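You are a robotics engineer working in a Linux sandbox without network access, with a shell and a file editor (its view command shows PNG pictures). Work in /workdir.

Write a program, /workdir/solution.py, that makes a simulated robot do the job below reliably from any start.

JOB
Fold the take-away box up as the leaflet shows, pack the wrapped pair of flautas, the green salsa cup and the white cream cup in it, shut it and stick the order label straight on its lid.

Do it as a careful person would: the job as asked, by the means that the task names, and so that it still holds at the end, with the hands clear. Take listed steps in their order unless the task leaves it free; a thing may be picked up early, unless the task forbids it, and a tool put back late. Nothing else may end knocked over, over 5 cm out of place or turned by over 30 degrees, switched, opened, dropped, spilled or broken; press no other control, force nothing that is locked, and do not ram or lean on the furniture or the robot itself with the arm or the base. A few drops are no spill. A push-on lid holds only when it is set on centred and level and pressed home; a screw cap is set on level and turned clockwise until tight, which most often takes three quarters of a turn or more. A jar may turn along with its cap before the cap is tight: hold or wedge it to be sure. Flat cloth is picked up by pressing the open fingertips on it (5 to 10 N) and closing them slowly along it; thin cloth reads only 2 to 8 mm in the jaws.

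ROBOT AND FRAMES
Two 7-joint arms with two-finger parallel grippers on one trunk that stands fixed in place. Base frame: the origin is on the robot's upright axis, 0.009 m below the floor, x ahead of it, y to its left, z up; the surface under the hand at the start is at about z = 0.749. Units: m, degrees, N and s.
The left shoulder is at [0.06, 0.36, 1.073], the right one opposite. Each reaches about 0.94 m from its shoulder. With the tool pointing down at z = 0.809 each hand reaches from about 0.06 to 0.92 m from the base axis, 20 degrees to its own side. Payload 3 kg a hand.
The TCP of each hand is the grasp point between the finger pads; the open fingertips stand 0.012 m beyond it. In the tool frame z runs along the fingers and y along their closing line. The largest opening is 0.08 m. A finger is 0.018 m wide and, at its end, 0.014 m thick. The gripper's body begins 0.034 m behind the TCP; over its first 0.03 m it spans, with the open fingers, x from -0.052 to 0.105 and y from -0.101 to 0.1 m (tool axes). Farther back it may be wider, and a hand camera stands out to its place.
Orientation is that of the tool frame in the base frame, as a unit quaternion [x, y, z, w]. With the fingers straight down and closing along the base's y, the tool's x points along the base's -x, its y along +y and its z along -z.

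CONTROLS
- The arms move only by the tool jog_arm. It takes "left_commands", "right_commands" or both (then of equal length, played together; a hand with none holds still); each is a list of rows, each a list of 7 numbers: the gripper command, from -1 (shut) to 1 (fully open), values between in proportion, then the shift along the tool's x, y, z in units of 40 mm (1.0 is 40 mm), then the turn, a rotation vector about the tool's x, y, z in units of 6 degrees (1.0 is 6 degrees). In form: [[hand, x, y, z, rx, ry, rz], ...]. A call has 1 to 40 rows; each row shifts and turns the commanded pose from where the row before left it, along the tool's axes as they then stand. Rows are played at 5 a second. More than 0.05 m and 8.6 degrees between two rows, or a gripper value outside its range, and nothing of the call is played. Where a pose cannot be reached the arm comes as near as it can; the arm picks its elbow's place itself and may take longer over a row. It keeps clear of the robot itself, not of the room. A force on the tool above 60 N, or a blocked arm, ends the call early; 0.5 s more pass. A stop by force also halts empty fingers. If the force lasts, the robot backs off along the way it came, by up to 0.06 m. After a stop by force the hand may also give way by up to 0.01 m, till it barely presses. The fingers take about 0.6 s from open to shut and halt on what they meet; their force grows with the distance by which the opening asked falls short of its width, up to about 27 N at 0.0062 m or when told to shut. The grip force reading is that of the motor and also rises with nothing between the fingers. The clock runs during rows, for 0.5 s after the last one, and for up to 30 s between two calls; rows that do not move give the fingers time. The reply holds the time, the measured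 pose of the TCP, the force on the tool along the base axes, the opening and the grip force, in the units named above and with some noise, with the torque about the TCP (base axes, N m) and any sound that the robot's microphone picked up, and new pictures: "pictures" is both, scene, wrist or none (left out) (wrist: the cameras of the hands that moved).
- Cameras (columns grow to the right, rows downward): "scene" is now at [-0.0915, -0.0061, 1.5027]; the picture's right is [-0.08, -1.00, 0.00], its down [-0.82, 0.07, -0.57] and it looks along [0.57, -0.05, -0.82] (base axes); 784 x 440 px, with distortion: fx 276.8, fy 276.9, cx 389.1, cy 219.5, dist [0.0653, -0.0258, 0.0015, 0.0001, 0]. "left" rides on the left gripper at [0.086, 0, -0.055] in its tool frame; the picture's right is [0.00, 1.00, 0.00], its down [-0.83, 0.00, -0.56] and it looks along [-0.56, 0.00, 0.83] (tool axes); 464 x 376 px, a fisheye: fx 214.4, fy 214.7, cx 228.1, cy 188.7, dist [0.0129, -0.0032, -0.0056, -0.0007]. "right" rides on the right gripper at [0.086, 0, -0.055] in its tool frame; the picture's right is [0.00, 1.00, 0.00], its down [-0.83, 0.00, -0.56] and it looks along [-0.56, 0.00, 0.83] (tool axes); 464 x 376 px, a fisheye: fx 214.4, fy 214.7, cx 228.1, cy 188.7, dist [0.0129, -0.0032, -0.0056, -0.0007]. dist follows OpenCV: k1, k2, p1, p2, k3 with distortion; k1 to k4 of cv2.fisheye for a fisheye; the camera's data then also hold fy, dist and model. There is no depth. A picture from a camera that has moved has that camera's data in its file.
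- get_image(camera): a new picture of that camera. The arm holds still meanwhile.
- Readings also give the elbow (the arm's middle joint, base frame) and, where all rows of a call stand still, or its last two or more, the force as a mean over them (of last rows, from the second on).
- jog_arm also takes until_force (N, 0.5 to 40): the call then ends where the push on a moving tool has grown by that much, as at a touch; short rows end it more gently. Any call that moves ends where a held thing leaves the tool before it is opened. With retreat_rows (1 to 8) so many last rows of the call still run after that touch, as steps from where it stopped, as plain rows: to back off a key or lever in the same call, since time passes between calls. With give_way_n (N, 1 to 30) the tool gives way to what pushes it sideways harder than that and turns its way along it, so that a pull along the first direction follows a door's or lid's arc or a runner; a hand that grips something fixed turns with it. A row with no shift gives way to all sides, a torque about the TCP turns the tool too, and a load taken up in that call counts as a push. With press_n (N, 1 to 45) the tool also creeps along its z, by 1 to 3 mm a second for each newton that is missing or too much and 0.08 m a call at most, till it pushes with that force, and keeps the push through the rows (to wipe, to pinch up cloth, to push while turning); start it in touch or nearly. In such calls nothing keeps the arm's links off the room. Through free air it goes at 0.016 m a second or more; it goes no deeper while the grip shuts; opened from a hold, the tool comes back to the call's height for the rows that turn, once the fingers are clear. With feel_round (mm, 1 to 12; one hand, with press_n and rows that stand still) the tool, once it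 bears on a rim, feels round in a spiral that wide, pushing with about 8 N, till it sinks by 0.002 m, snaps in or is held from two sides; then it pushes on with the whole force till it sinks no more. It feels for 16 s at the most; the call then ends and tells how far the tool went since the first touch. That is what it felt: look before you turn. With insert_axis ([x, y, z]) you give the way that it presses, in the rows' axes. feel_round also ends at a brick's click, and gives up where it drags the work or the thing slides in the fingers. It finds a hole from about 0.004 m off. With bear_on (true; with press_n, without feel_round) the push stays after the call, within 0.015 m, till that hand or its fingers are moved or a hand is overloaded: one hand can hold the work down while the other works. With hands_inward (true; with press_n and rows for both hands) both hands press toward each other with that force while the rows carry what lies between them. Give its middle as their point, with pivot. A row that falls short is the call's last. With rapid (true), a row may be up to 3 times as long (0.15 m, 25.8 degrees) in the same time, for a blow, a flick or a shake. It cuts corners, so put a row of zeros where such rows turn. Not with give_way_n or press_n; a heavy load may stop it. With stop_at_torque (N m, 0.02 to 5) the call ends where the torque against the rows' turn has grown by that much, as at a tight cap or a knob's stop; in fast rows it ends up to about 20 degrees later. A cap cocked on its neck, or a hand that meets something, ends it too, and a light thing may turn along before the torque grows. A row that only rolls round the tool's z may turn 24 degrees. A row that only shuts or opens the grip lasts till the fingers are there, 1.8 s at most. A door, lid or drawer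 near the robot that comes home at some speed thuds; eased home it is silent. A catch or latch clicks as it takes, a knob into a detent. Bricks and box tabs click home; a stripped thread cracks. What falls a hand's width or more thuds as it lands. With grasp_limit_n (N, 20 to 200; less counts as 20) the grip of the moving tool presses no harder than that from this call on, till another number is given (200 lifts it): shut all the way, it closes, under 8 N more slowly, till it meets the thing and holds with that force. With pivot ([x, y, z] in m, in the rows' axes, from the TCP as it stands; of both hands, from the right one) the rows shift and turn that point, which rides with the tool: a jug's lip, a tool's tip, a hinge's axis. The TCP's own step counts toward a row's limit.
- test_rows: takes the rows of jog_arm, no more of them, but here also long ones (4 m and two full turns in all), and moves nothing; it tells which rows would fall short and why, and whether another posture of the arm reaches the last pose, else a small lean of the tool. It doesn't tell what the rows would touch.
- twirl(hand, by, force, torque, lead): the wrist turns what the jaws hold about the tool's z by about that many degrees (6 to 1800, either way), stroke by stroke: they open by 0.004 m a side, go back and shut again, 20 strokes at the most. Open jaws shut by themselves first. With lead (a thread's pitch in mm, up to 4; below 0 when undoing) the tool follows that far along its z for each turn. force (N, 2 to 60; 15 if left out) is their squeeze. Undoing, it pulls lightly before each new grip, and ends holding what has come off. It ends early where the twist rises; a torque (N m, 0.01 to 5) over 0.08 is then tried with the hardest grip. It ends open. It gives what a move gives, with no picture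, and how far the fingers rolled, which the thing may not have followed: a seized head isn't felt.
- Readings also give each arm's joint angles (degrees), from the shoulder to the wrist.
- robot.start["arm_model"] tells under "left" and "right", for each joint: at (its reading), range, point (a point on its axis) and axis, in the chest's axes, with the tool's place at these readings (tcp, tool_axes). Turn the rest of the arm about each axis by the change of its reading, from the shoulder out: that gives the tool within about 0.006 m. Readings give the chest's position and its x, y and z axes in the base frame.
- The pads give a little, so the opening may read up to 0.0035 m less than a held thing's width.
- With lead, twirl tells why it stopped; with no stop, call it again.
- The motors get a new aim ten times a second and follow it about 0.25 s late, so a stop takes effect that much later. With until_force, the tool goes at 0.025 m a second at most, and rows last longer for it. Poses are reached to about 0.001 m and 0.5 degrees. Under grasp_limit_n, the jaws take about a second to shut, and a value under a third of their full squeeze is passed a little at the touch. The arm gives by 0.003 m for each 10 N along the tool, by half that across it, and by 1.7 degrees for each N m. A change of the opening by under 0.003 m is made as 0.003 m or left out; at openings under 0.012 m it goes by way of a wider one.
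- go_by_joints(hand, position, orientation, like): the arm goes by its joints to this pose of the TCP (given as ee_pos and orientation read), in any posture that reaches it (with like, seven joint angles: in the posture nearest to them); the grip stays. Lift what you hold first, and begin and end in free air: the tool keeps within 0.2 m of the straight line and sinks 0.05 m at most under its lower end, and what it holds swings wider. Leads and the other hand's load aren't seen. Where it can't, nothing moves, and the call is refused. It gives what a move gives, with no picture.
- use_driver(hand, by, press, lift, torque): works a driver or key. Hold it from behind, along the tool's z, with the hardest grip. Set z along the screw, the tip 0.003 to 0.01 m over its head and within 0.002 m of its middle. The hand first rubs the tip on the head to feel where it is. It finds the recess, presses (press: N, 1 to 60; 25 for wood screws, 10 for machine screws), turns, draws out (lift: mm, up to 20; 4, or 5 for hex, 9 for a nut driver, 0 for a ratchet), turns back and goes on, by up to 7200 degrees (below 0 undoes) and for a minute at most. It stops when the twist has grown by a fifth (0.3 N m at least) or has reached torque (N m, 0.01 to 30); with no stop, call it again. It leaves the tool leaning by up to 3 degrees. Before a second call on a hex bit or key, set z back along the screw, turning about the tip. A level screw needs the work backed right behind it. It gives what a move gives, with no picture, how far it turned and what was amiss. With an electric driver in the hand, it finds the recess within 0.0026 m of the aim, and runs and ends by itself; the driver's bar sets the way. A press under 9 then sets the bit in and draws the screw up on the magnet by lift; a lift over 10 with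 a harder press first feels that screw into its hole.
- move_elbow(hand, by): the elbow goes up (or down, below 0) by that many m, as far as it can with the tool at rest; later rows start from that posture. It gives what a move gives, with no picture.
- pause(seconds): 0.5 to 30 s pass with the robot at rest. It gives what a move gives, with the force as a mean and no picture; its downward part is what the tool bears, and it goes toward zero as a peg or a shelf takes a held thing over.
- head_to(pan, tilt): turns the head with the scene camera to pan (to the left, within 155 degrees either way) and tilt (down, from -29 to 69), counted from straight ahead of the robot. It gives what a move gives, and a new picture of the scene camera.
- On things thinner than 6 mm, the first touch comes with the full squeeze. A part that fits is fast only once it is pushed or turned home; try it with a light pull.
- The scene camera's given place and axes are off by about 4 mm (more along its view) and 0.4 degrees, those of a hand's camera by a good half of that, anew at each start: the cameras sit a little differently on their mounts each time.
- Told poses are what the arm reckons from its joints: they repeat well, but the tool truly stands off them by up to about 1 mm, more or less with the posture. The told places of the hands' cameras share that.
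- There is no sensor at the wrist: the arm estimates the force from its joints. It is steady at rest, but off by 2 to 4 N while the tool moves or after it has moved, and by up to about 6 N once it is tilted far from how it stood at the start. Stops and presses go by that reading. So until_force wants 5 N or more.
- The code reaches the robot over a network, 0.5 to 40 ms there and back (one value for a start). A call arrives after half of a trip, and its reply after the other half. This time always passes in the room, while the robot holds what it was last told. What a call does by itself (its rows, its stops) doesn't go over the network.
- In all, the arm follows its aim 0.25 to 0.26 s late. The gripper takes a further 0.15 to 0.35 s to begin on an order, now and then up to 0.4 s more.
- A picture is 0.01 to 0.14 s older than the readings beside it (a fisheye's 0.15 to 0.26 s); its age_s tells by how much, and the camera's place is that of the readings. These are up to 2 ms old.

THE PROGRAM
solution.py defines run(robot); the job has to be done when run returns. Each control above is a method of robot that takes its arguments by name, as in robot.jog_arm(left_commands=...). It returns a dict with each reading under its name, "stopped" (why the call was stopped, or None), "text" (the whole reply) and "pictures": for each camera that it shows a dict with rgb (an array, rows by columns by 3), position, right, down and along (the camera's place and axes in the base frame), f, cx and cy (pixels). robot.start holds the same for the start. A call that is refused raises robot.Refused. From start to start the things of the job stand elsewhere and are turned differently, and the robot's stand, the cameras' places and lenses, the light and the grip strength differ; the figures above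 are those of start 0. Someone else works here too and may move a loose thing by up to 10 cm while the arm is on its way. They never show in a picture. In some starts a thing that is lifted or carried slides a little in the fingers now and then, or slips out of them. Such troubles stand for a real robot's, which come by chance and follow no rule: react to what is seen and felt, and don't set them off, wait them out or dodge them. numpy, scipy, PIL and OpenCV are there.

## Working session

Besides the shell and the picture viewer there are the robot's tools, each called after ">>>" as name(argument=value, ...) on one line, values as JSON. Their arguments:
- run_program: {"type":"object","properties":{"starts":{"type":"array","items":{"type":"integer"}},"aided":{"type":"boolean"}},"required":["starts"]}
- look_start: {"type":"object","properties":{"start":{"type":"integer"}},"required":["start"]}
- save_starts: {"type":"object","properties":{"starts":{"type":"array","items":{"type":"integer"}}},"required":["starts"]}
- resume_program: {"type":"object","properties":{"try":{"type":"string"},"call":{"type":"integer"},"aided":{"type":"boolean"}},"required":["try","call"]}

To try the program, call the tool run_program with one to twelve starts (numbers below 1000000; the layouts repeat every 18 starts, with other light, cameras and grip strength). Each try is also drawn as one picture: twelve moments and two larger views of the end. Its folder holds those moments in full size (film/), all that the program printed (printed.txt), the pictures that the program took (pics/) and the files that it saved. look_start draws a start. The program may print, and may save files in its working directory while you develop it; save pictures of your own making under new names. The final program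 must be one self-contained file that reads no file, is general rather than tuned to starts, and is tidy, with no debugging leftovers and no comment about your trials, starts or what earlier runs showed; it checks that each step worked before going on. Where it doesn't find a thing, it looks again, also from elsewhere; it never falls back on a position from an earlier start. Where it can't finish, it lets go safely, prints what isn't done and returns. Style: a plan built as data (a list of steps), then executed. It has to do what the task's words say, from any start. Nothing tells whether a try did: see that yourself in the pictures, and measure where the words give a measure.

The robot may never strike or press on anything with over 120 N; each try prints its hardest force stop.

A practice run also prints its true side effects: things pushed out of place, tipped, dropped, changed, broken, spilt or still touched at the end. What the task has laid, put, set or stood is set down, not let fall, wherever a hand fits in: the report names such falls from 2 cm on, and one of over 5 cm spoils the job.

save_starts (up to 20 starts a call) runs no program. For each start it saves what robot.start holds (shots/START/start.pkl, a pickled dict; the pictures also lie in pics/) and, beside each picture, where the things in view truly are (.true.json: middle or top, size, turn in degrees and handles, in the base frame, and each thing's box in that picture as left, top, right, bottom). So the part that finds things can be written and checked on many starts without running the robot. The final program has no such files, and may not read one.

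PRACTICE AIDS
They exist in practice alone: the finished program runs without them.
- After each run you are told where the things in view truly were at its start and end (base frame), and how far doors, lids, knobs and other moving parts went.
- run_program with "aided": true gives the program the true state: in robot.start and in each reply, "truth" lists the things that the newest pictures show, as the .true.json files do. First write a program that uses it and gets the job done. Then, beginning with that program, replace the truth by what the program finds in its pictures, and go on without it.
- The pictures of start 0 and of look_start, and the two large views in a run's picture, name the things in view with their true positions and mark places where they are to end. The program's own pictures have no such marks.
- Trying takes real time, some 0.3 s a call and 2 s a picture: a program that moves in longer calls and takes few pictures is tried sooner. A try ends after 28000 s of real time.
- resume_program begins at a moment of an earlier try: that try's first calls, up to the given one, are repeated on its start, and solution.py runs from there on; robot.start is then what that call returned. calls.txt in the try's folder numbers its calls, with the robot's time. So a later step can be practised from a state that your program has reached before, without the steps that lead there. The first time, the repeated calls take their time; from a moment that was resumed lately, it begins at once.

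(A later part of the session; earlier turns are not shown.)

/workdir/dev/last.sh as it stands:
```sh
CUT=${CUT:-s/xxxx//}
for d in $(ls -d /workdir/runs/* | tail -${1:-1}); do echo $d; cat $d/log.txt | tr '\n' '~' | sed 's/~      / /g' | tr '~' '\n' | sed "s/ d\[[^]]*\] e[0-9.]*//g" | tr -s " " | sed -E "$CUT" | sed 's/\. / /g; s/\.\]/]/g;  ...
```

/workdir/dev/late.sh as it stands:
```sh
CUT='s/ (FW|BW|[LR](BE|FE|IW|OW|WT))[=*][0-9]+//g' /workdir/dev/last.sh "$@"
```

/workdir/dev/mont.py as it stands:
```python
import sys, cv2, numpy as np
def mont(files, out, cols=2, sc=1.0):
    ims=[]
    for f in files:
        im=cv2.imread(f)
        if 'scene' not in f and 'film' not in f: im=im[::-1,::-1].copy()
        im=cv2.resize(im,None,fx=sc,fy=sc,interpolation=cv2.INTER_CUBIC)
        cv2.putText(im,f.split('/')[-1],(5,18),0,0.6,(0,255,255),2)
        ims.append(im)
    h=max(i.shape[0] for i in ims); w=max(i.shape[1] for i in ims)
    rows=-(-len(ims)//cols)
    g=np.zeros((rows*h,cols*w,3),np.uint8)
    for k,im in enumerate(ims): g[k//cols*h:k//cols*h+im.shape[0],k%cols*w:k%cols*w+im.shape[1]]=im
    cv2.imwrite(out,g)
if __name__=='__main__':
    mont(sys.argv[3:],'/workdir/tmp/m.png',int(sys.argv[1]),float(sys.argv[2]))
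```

>>> resume_program(try="057_start14", call=400, aided=true)

```text
start 14: the program ran to its end; ended at 433 s after 25 calls; force stops 0; side effects: order label is still touched; picture: runs/058_start14/film.png
truly, at the start (base frame, m): take-away box middle [0.506, -0.002, 0.741], turned -96.0 degrees; wrapped pair of flautas middle [0.502, 0.328, 0.76], turned -78.0 degrees; take-away box inside top [0.509, -0.003, 0.743], turned -96.0 degrees; green salsa cup middle [0.4, 0.346, 0.76], turned -78.0 degrees; white cream cup middle [0.415, 0.272, 0.76], turned -78.0 degrees; order label middle [0.583, -0.401, 0.815], turned -75.0 degrees; take-away box right wall top middle [0.487, -0.166, 0.741], turned to 0.0 degrees (shut 90.0, open 0.0); take-away box right outer wall middle [0.491, -0.131, 0.741], turned to 0.0 degrees (shut 90.0, open 0.0); take-away box right inner wall middle [0.483, -0.2, 0.741], turned to 0.0 degrees (shut 90.0, open 0.0); take-away box left inner wall middle [0.528, 0.196, 0.741], turned to 0.0 degrees (shut 90.0, open 0.0); pink prep board middle [0.447, 0.317, 0.743], turned -78.0 degrees; take-away box right back ear middle [0.583, -0.134, 0.741], turned to 0.0 degrees (shut 90.0, open 0.0); take-away box left wall top middle [0.524, 0.162, 0.741], turned to 0.0 degrees (shut 90.0, open 0.0); take-away box left outer wall middle [0.52, 0.127, 0.741], turned to 0.0 degrees (shut 90.0, open 0.0); take-away box right front ear middle [0.401, -0.113, 0.741], turned to -0.0 degrees (shut 90.0, open 0.0); take-away box left front ear middle [0.428, 0.13, 0.741], turned to -0.0 degrees (shut 90.0, open 0.0)
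truly, at the end (base frame, m): white cream cup middle [0.418, 0.278, 0.773], turned -39.0 degrees; order label middle [0.636, -0.4, 0.906], turned -77.0 degrees; take-away box right wall top middle [0.433, -0.136, 0.805], turned to 79.2 degrees (shut 90.0, open 0.0); take-away box right outer wall middle [0.433, -0.139, 0.773], turned to 89.7 degrees (shut 90.0, open 0.0); take-away box right lid wing middle [0.433, -0.128, 0.778], turned to 89.1 degrees (shut 90.0, open 0.0); take-away box right inner wall middle [0.433, -0.132, 0.774], turned to 100.0 degrees (shut 90.0, open 0.0); label feeder middle [0.608, -0.395, 0.777], turned -75.0 degrees; take-away box back wall middle [0.492, -0.039, 0.773], turned to 91.2 degrees (shut 90.0, open 0.0); take-away box lid middle [0.431, -0.041, 0.802], turned to 91.0 degrees (shut 90.0, open 0.0); take-away box front wall middle [0.369, -0.042, 0.772], turned to 89.2 degrees (shut 90.0, open 0.0); take-away box left wall top middle [0.429, 0.055, 0.804], turned to 89.0 degrees (shut 90.0, open 0.0); take-away box left inner wall middle [0.43, 0.051, 0.773], turned to 90.3 degrees (shut 90.0, open 0.0); take-away box left outer wall middle [0.429, 0.058, 0.773], turned to 89.6 degrees (shut 90.0, open 0.0)
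truly, parts that move: take-away box right wall top turns from 90 (shut) to 0 (open) degrees: 0 at the start, 0 to 79.2 on the way, 79.2 at the end; take-away box right outer wall turns from 90 (shut) to 0 (open) degrees: 0 at the start, 0 to 89.7 on the way, 89.7 at the end; take-away box right inner wall turns from 90 (shut) to 0 (open) degrees: 0 at the start, 0 to 100 on the way, 100 at the end; take-away box left inner wall turns from 90 (shut) to 0 (open) degrees: 0 at the start, 0 to 90.3 on the way, 90.3 at the end; take-away box right back ear turns from 90 (shut) to 0 (open) degrees: 0 at the start, 0 to 0 on the way, 0 at the end; take-away box left wall top turns from 90 (shut) to 0 (open) degrees: 0 at the start, 0 to 89 on the way, 89 at the end; take-away box left outer wall turns from 90 (shut) to 0 (open) degrees: 0 at the start, 0 to 89.6 on the way, 89.6 at the end; take-away box right front ear turns from 90 (shut) to 0 (open) degrees: -0 at the start, -0 to -0 on the way, -0 at the end
```

```bash
cd /workdir && dev/late.sh; d=$(ls -d runs/* | tail -1); f=($(ls $d/pics/*_right.png | tail -7)); l=($(ls $d/pics/*_left.png | tail -7)); python dev/mont.py 4 .9 ${f[1]} ${f[3]} ${f[5]} ${f[6]} ${l[1]} ${l[3]} ${l[5]} ${l[6]}
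```

```text
/workdir/runs/058_start14
t418 L [0 200 130] w80.1 F[2.7 0.6 1.7] 
t421 R [-53 -56 75] w39.8 F[-1.1 -1.4 1.4] L=91 LLW=89 RLW=89 TF=89 order label [0 0 75] yaw -75.0 tilt 0 feeder [25.7 -0.7 37 ] yaw -75.0 tilt 0
t422 R [-48 -26 75] w39.8 F[-1.8 -0.9 -0.2] L=91 RLW=89 TF=89 order label [0 0 75] yaw -75.0 tilt 0 feeder [25.7 -0.7 37 ] yaw -75.0 tilt 0
t427 R [-48 -26 75] w0.4 F[-2.6 1 6.8] L=91 RLW=89 TF=89 order label [0.3 1 81 ] yaw -75.0 tilt 0 feeder [25.7 -0.7 37 ] yaw -75.0 tilt 0
t428 R [-42.5 -26 87 ] w0.2 F[-0.6 -1.7 0.1] L=91 RLW=89 TF=89 order label [6.8 -1.8 84 ] yaw -76.0 tilt 8 feeder [25.7 -0.7 37 ] yaw -75.0 tilt 0
t429 R [-33.2 -26 107 ] w0.2 F[0 -1.5 1 ] L=91 RLW=89 TF=89 order label [15.2 -5.1 94 ] yaw -76.0 tilt 30 feeder [25.7 -0.7 37 ] yaw -75.0 tilt 0
t430 R [-22.1 -26 131 ] w0.2 F[-0.4 -0.3 -0.8] L=91 RLW=89 TF=89 order label [24.5 -12.8 110 ] yaw -77.0 tilt 40 feeder [25.7 -0.7 37 ] yaw -75.0 tilt 0
t432 R [-11 -26 155] w0.2 F[-0.6 -0.3 0 ] L=91 RLW=89 TF=89 order label [36.9 -13 133 ] yaw -77.0 tilt 40 feeder [25.7 -0.7 37 ] yaw -75.0 tilt 0
t433 R [3.8 -26 187 ] w0.2 F[0.3 -1 0.3] L=91 RLW=89 TF=89 order label [51.5 -12.8 166 ] yaw -77.0 tilt 40 feeder [25.7 -0.7 37 ] yaw -75.0 tilt 0
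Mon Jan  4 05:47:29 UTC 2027
```

View /workdir/tmp/m.png

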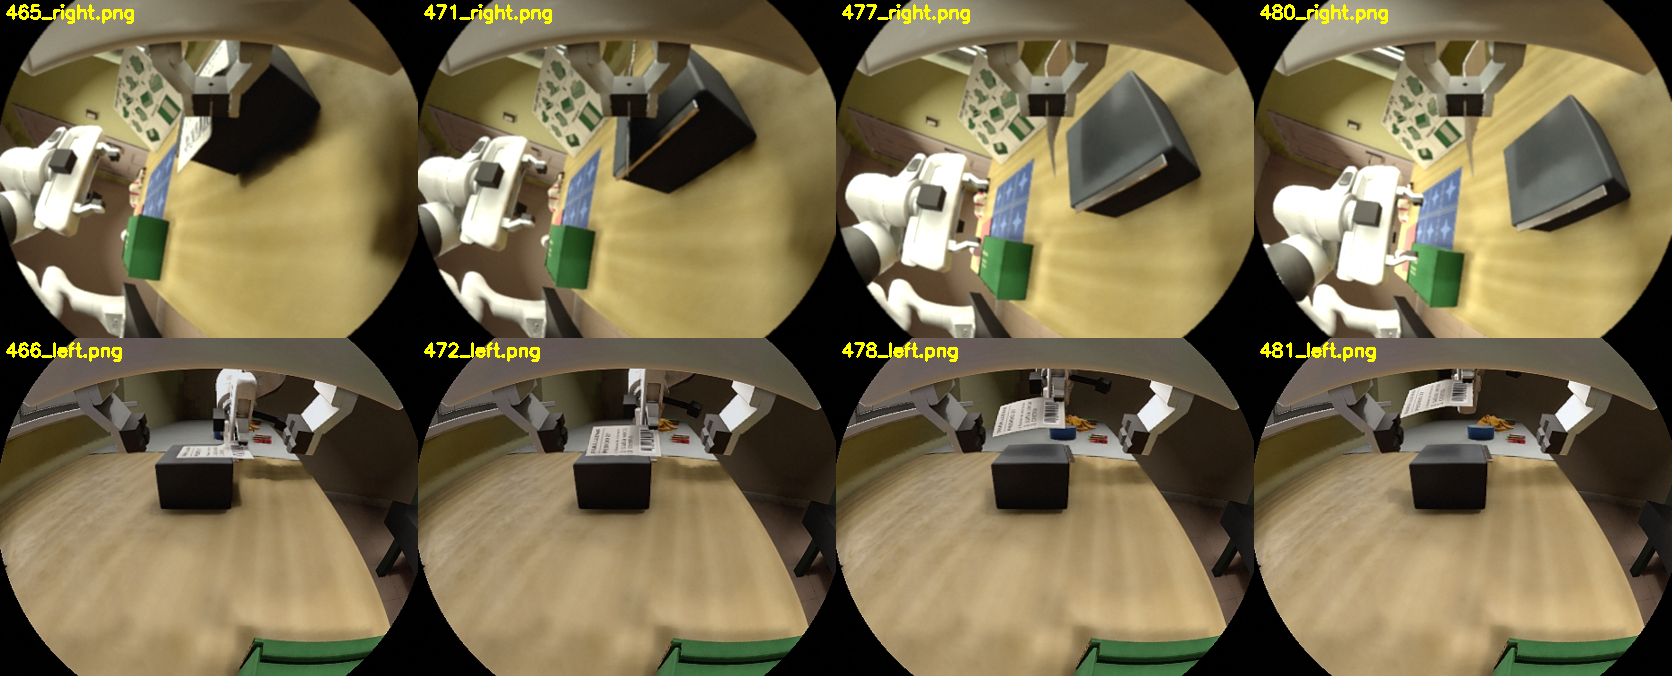

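```bash
cd /workdir && ls && ls tmp dev src runs
```

```text
dev
pics
runs
shots
solution.py
src
start0
tmp
dev:
att.py
cam.py
clr.py
devtail.py
dry.sh
fake.py
fitnull.py
gik.py
jl.py
kin.py
last.sh
late.sh
lib0.py
lib1.py
lib2.py
mk.sh
mont.py
over.py
r1.py
r2.py
r3.py
r4.py

runs:
002_start4
004_start14
005_start14
006_start14
007_start14
008_start14
009_start14
010_start14
011_start14
012_start14
013_start14
014_start17
015_start14
016_start14
017_start14
018_start14
019_start14
020_start14
021_start10
021_start14
021_start15
022_start0
023_start14
024_start14
025_start14
026_start14
027_start14
028_start14
029_start14
030_start14
031_start14
032_start14
033_start14
034_start14
035_start14
036_start14
037_start14
039_start14
040_start14
041_start14
042_start14
043_start14
044_start14
045_start14
046_start14
047_start14
048_start14
049_start14
050_start14
051_start14
052_start14
053_start14
054_start14
055_start14
056_start14
057_start14
058_start14

src:
a_head.py
b_motion.py
c_box.py

tmp:
e23.py
e24.py
e25.py
e26.py
e33.py
e34.py
e36.py
e37.py
e38.py
e41.py
e42.py
e43.py
e44.py
e46.py
e50.py
e51.py
e52.py
e53.py
e54.py
e55.py
e57.py
e58.py
first.py
first2.py
g.png
joints.txt
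layouts.png
lib.py
lib2.py
lib3.py
log.txt
m.png
s.py
s0.png
s1.png
s2.png
s3.png
s4.png
s5.png
```

```bash
cd /workdir && cat src/a_head.py src/b_motion.py src/c_box.py
```

```text
"""Folds the take-away box, packs it, shuts it and labels it.

Lengths are in mm and angles in degrees. The box frame has its origin on the table
under the middle of the box's floor, u (x) toward the lid, v (y) to the left, z up.
"""
import re

import cv2
import numpy as np
from scipy import ndimage, optimize
from scipy.spatial.transform import Rotation


# ---------------------------------------------------------------- poses and motion

LEFT, RIGHT = 1, -1
NAME = {LEFT: 'left', RIGHT: 'right'}
TIP = 12.0
DOWN = np.diag([-1.0, 1.0, -1.0])
MIRROR = np.diag([1.0, -1.0, 1.0])


class Trouble(Exception):
    """A step did not go as planned."""


def sin(angle):
    return np.sin(np.radians(angle))


def cos(angle):
    return np.cos(np.radians(angle))


def wrap(angle, period=360.0):
    return (angle + period / 2) % period - period / 2


def rx(a):
    return np.array([[1, 0, 0], [0, cos(a), -sin(a)], [0, sin(a), cos(a)]])


def ry(a):
    return np.array([[cos(a), 0, sin(a)], [0, 1, 0], [-sin(a), 0, cos(a)]])


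def rz(a):
    return np.array([[cos(a), -sin(a), 0], [sin(a), cos(a), 0], [0, 0, 1]])


def turn_between(a, b):
    """The rotation vector, in a's axes, that turns a into b."""
    return Rotation.from_matrix(a.T @ b).as_rotvec(degrees=True)


class Aim:
    """A place for a point of the hand, with the hand's attitude and opening.

    The attitude is the turn from the upright hand that has its camera toward -x.
    The point is given in tool axes from the middle between the fingertips.
    """

    def __init__(self, place, attitude, opening=0.0, point=(0, 0, 0)):
        self.place = np.array(place, float)
        self.attitude = attitude
        self.opening = opening
        self.point = np.array(point, float)

    @property
    def axes(self):
        return self.attitude @ DOWN

    def at(self, point):
        return self.place + self.axes @ (np.array(point, float) - self.point)

    def but(self, shift=(0, 0, 0), back=0.0, opening=None):
        """The same aim, shifted, drawn back along the fingers or opened otherwise."""
        return Aim(self.place + shift - back * self.axes[:, 2], self.attitude,
                   self.opening if opening is None else opening, self.point)

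    def turned(self, turn, about):
        return Aim(turn @ (self.place - about) + about, turn @ self.attitude, self.opening, self.point)

    def on(self, side):
        """This aim, written for the right side, on the given side."""
        if side == RIGHT:
            return self
        return Aim(MIRROR @ self.place, MIRROR @ self.attitude @ MIRROR, self.opening, MIRROR @ self.point)


class Frame:
    """An upright frame on the table."""

    def __init__(self, x, y, z, yaw):
        self.origin = np.array([x, y, z], float)
        self.yaw = float(yaw)

    def to_base(self, points):
        return np.asarray(points, float) @ rz(self.yaw).T + self.origin

    def from_base(self, points):
        return (np.asarray(points, float) - self.origin) @ rz(self.yaw)

    def aim(self, aim):
        return Aim(self.to_base(aim.place), rz(self.yaw) @ aim.attitude, aim.opening, aim.point)


BASE = Frame(0, 0, 0, 0)


def lean_and_yaw(attitude, side):
    """Splits an attitude into a lean and a yaw within the wrist's range on that side."""
    up = attitude[:, 2]
    axis = np.array([-up[1], up[0], 0.0])
    lean = axis * np.arctan2(np.hypot(*up[:2]), up[2]) / max(np.hypot(*up[:2]), 1e-9)
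    rest = Rotation.from_rotvec(-lean).as_matrix() @ attitude
    return lean, wrap(np.degrees(np.arctan2(rest[1, 0], rest[0, 0])) + 45 * side) - 45 * side


def row(start, end):
    """The jog row that leads from one aim to the next."""
    shift = (end.at((0, 0, -TIP)) - start.at((0, 0, -TIP))) @ start.axes
    return [end.opening / 40 - 1, *(shift / 40), *(turn_between(start.axes, end.axes) / 6)]


def between(side, start, end, count, ease=False):
    """So many evenly spaced aims from start to end. With ease the opening changes evenly too."""
    (lean0, yaw0), (lean1, yaw1) = lean_and_yaw(start.attitude, side), lean_and_yaw(end.attitude, side)
    origin, opening = start.at(end.point), start.opening if ease else end.opening
    return [Aim(origin + share * (end.place - origin),
                Rotation.from_rotvec(lean0 + share * (lean1 - lean0)).as_matrix() @ rz(yaw0 + share * (yaw1 - yaw0)),
                opening + share * (end.opening - opening), end.point) for share in np.arange(1, count + 1) / count]


def row_count(side, start, end, speed, ease):
    way = max(np.linalg.norm(end.place - start.at(end.point)), ease * abs(end.opening - start.opening))
    count = max(1, int(np.ceil(way / (speed / 5))))
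    while True:
        aims = [start] + between(side, start, end, count)
        rows = np.array([row(a, b) for a, b in zip(aims, aims[1:])])
        if np.linalg.norm(rows[:, 1:4], axis=1).max() < 1.15 and np.linalg.norm(rows[:, 4:], axis=1).max() < 1.35:
            return count
        count += 1


class Arms:
    """Plays lists of aims as rows, and keeps the commanded poses and the last readings."""

    def __init__(self, robot):
        self.robot = robot
        self.reading = robot.start
        self.aim = {side: self.measured(side, min(self.width(side), 80.0)) for side in NAME}

    def measured(self, side, opening=None):
        axes = Rotation.from_quat(self.reading[NAME[side] + '_orientation']).as_matrix()
        place = 1000 * np.array(self.reading[NAME[side] + '_ee_pos']) + TIP * axes[:, 2]
        return Aim(place, axes @ DOWN, self.aim[side].opening if opening is None else opening)

    def width(self, side):
        return 1000 * self.reading[NAME[side] + '_gripper_width']

    def force(self, side):
        return np.array(self.reading.get(NAME[side] + '_mean force', self.reading[NAME[side] + '_force']))

    def steps(self, paths, speed, ease=False):
        """One aim a row for each hand, so that the hands pass their aims in step."""
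        paths = {side: [self.aim[side]] + path for side, path in paths.items()}
        steps = {side: [] for side in paths}
        for i in range(max(map(len, paths.values())) - 1):
            legs = {side: (path[min(i, len(path) - 1)], path[min(i + 1, len(path) - 1)]) for side, path in paths.items()}
            count = max(row_count(side, *leg, speed, ease) for side, leg in legs.items())
            for side, leg in legs.items():
                steps[side] += between(side, *leg, count, ease)
        if ease:  # the fingers lag behind the arm, so they get their orders a row early
            steps = {side: [a.but(opening=b.opening) for a, b in zip(aims, aims[1:] + aims[-1:])]
                     for side, aims in steps.items()}
        return steps

    def move(self, paths, frame=BASE, speed=240.0, wait=0, ease=False, **options):
        """Leads the hands through their lists of aims. Tells whether a touch ended it."""
        steps = self.steps({side: [frame.aim(aim) for aim in path] for side, path in paths.items()}, speed, ease)
        steps = {side: aims + aims[-1:] * wait for side, aims in steps.items()}
        while any(steps.values()):
            commands = {NAME[side] + '_commands': [row(a, b) for a, b in zip([self.aim[side]] + aims, aims[:40])]
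                        for side, aims in steps.items()}
            self.reading = self.robot.jog_arm(**commands, **options)
            stop = self.reading['stopped']
            if not stop:
                self.aim.update({side: aims[:40][-1] for side, aims in steps.items()})
                steps = {side: aims[40:] for side, aims in steps.items()}
                continue
            asked, self.aim = self.aim, {side: self.measured(side, min(self.width(side), 80.0)) for side in NAME}
            for side in NAME:
                self.aim[side].opening = steps.get(side, [asked[side]])[-1].opening
            if 'until_force' in options and 'as much as was asked' in stop:
                return True
            if 'left the tool' not in stop:
                raise Trouble(stop)
            # Card that slides between open fingers is reported as lost; the grips are checked by their width.
            done = int(re.search(r'row (\d+)', stop).group(1)) if 'row ' in stop else 40
            rest = {side: steps[side][done:] or steps[side][-1:] if side in steps else [asked[side]] for side in NAME}
            steps = self.steps(rest, max(speed, 60.0))
        return False

    def settle_arm(self, side, aim, like):
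        """Takes the hand to an aim by the arm's joints, into a posture like the given one."""
        self.reading = self.robot.go_by_joints(
            hand=NAME[side], position=(aim.at((0, 0, -TIP)) / 1000).tolist(),
            orientation=Rotation.from_matrix(aim.axes).as_quat().tolist(), like=like)
        self.aim[side] = self.measured(side)
        if self.reading['stopped']:
            raise Trouble(self.reading['stopped'])

# ---------------------------------------------------------------- the box's cut

CARD = 2.6
HALF_DEPTH, HALF_WIDTH, WALL = 61.5, 98.3, 63.0


def cut_pattern():
    """The panels of the flat blank: name -> (parent, point on the crease, crease axis, outline)."""
    def both_sides(half):
        return half + [(u, -v) for u, v in reversed(half)]

    def both_ends(half):
        return half + [(-u, v) for u, v in reversed(half)]

    panels = {
        'floor': (None, None, None, both_sides([(-61.5, 98.3), (61.5, 98.3)])),
        'front': ('floor', (-61.5, 0), (0, 1), both_sides([(-114.5, 3), (-118, 8), (-124.5, 10), (-124.5, 95), (-61.5, 95)])),
        'back': ('floor', (61.5, 0), (0, -1), both_sides([(61.5, 95), (124.5, 95)])),
        'lid': ('back', (124.5, 0), (0, -1), both_sides([(124.5, 87), (244, 87)])),
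        'tuck': ('lid', (244, 0), (0, -1), both_sides([(244, 81), (284, 81), (294, 76), (300, 65)])),
    }
    ear = [(63.5, 95), (63.5, 150), (105, 150), (119, 127), (121, 95)]
    wing = [(127.5, 87), (131, 100), (137, 110), (147, 120), (160, 130), (177, 140), (218, 140), (237, 87)]
    for side, name in NAME.items():
        for panel, parent, crease, outline in (
                ('front ear', 'front', 95, [(-u, v) for u, v in ear]),
                ('back ear', 'back', 95, ear),
                ('wing', 'lid', 87, wing),
                ('outer', 'floor', 98.3, both_ends([(61.5, 98.3), (61.5, 161.3)])),
                ('top', name + ' outer', 161.3, both_ends([(58, 161.3), (58, 168)])),
                ('inner', name + ' top', 168, both_ends([(58, 168), (55.5, 227.5)]))):
            panels[f'{name} {panel}'] = (parent, (0, side * crease), (side, 0), [(u, side * v) for u, v in outline])
    return panels


PANELS = cut_pattern()


def folded(angles):
    """The panels' outlines in the box frame, with the creases bent by these angles."""
    placed, outlines = {}, {}
    for name, (parent, crease, axis, outline) in PANELS.items():
        turn, shift = np.eye(3), np.array([0, 0, CARD / 2])
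        if parent:
            bend = ry(axis[1] * angles.get(name, 0)) if axis[1] else rx(axis[0] * angles.get(name, 0))
            turn, shift = placed[parent]
            turn, shift = turn @ bend, shift + turn @ (np.eye(3) - bend) @ (*crease, 0)
        placed[name] = turn, shift
        outlines[name] = np.array(outline, float) @ turn[:, :2].T + shift
    return outlines
```

```bash
cd /workdir && cat tmp/lib.py; echo ------; cat tmp/lib2.py; echo ------; cat tmp/lib3.py; echo -----; cat tmp/e58.py; cat dev/mk.sh dev/dry.sh
```

```text
def wall(al, th=0, w=0, v=-78, up=0, out=0):
    a = al + th
    return Aim((61.5 - 123 * cos(th) - 40 * cos(a), v, 1.3 + up + 123 * sin(th) + 40 * sin(a)), ry(a - 90) @ rx(out) @ rz(90), w, (0, 0, -6))
def push(th, lean, depth, pitch=0, r=135, v=-140, y=40): return Aim((61.5 + r * cos(th) + 1.3 * sin(th), v, 1.3 + r * sin(th) - 1.3 * cos(th)), ry(pitch) @ rx(lean), 80, (9, -y, -depth))
def ear(u, v, z, lean, w=0, psi=0, y=0): return Aim((u, v, z), rz(psi) @ rx(lean) @ rz(-90), w, (9, y, 0))
def flap(phi, lean, r=112, u=-20): return Aim((u, -98.3 - r * cos(phi) - 1.3 * sin(phi), 1.3 + r * sin(phi) - 1.3 * cos(phi)), rx(lean), 46, (0, -23, 0))
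def pad(v, z, lean, w=46, u=-3, y=0): return Aim((u, v, z), rx(lean), w, (0, -w / 2 - y, 0))
def over(g, zo, u=-3, r=42):
    dv, dz = 7.5 + r * sin(g), 65 + r * cos(g) - zo
    return pad(-100.5, zo, np.degrees(np.arctan2(dz, dv)), np.hypot(dv, dz), u)
def corner(u, v, z, w, psi, rho, lean=52): return Aim((u, v, z), rz(psi) @ ry(-rho) @ rx(lean) @ rz(-90), w, (9, -w / 2, 0))
def fork(phi, bend, w=8, d=35, u=-5):
    a = phi + bend
    return Aim((u, -98.3 - 63 * cos(phi) - d * cos(a) - 1.3 * sin(a), 1.3 + 63 * sin(phi) + d * sin(a) - 1.3 * cos(a)), rx(90 - a + 6), w, (0, -w / 2, 0))
------
def ears(B, h):
    M = lambda *a, **k: B.H(h, *[x.on(h) for x in a], **k)
    M(ear(-88, -135, 90, 35)); M(ear(-88, -135, 38, 35), speed=80)
    M(ear(-55, -127, 38, 40), ear(-32, -106, 38, 40), ear(-28, -80, 38, 45, 0, -10), speed=100)
    M(ear(-28, -135, 38, 45), ear(-10, -170, 45, 30, 80), ear(108, -165, 45, 35, 80, y=40), speed=150)
    M(ear(108, -136, 36, 35, 80, y=40), speed=100)
    M(ear(55, -128, 38, 40, 80, 5, y=40), ear(36, -108, 38, 48, 80, 10, y=40), speed=100)
    M(ear(25, -106, 38, 52, 50, 0, y=25), wait=2)
    M(ear(25, -68, 33, 57, 50, 0, y=25), speed=60, wait=12); B.look(NAME[h])
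    M(ear(25, -135, 38, 45, 50, 0, y=25), speed=60)
------
def where(B, *names):
    for n in names:
        t = [t for k, t in B.T.items() if n in k]
        if t: log('      ', n, B.F.from_base(1000 * np.array(t[0]['centre'])), 'yaw', t[0]['yaw'], 'tilt', t[0]['tilt'])
    return (B.F.from_base(1000 * np.array(t[0]['centre'])), t[0]['yaw'] - B.F.yaw) if t else None
def clamp(w, z=30, u=-40, p=-6): return Aim((u, -95, z), ry(p), w)
def wing(B, h):
    M = lambda *a, **k: B.H(h, *[x.on(h) for x in a], **k)
    a = lambda u, v, z=106: Aim((u, v, z), rx(68) @ rz(90))
    M(a(40, -190, 140), a(88, -160), speed=200); M(a(86, -127), speed=80)
    for p in ((55, -123), (40, -109), (27, -90), (18, -75), (23, -61), (26, -57)):
        M(a(*p), speed=60); B.look(NAME[h])
    M(a(*p), wait=12); M(a(15, -80), a(15, -150, 115), speed=100); B.look(NAME[h])
def tuckgrip(lam, t, w=0, v=0, r=38, out=12):
    return Aim((62.5 - 119.5 * sin(lam) - r * sin(lam + t), v, 64.3 + 119.5 * cos(lam) + r * cos(lam + t)), ry(-lam - t) @ rx(out) @ rz(90), w)
def lidpoint(lam, a): return np.array([62 - (119.5 - a) * sin(lam) + 1.3 * cos(lam), 0, 64.3 + (119.5 - a) * cos(lam) + 1.3 * sin(lam)])
def hook(lam, a, lean, w, v=-10): return Aim(lidpoint(lam, a) + (0, v, 0), ry(lean) @ rz(90), w, (0, -w / 2, 0))
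def vblock(lam, t, a=45, r=42):
    d = np.array([62 - 119.5 * sin(lam) - r * sin(lam + t) + 1.3 * cos(lam + t), 0, 64.3 + 119.5 * cos(lam) + r * cos(lam + t) + 1.3 * sin(lam + t)]) - lidpoint(lam, a)
    return hook(lam, a, np.degrees(np.arctan2(d[2], -d[0])), np.linalg.norm(d))
def tuckpoint(lam, t, r): return np.array([62 - 119.5 * sin(lam) - r * sin(lam + t) + 1.3 * cos(lam + t), 0, 64.3 + 119.5 * cos(lam) + r * cos(lam + t) + 1.3 * sin(lam + t)])
def ontuck(lam, t, r, lean, w, y=0, v=-10): return Aim(tuckpoint(lam, t, r) + (0, v, 0), ry(lean) @ rz(90), w, (0, w / 2 + y, 0))
-----
def main(robot):
    B = Dev(robot).setup(583, -401, 740, 15)
    g = lambda w, beta=0, tau=32, gam=90: Aim((-48, -26, 75), ry(beta) @ rx(-tau) @ ry(-90) @ rx(gam) @ rz(-90), w)
    def look(): B.look('right', 'left'); where(B, 'order label', 'feeder')
    B.L(Aim((0, 200, 130), rz(-90) @ ry(-25), 80))
    B.R(Aim((-80, -50, 100), rx(30), 40), g(40).but((-5, -30, 0)), speed=150); look()
    B.R(g(40), speed=50); look()
    B.R(g(0), wait=6, grasp_limit_n=20); look()
    for s in (.15, .4, .7, 1, 1.4):
        B.R(g(0).but((37 * s, 0, 80 * s)), speed=40); look()
#!/bin/bash
# usage: mk.sh < experiment   (src parts + dev tail + stdin)
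cd /workdir; cat src/a_head.py src/b_motion.py src/c_box.py dev/devtail.py - > solution.py
python /workdir/dev/fake.py "$@" | sed 's/[LR] \[[^]]*\]//g; s/ *w[0-9.]*\.[0-9]//g' | grep -v '^ *$' | tr '\n' '~' | sed 's/~   #/ #/g' | tr '~' '\n' | tr -s ' ' | grep -vE '^t[0-9]+[ ;]*$'
```

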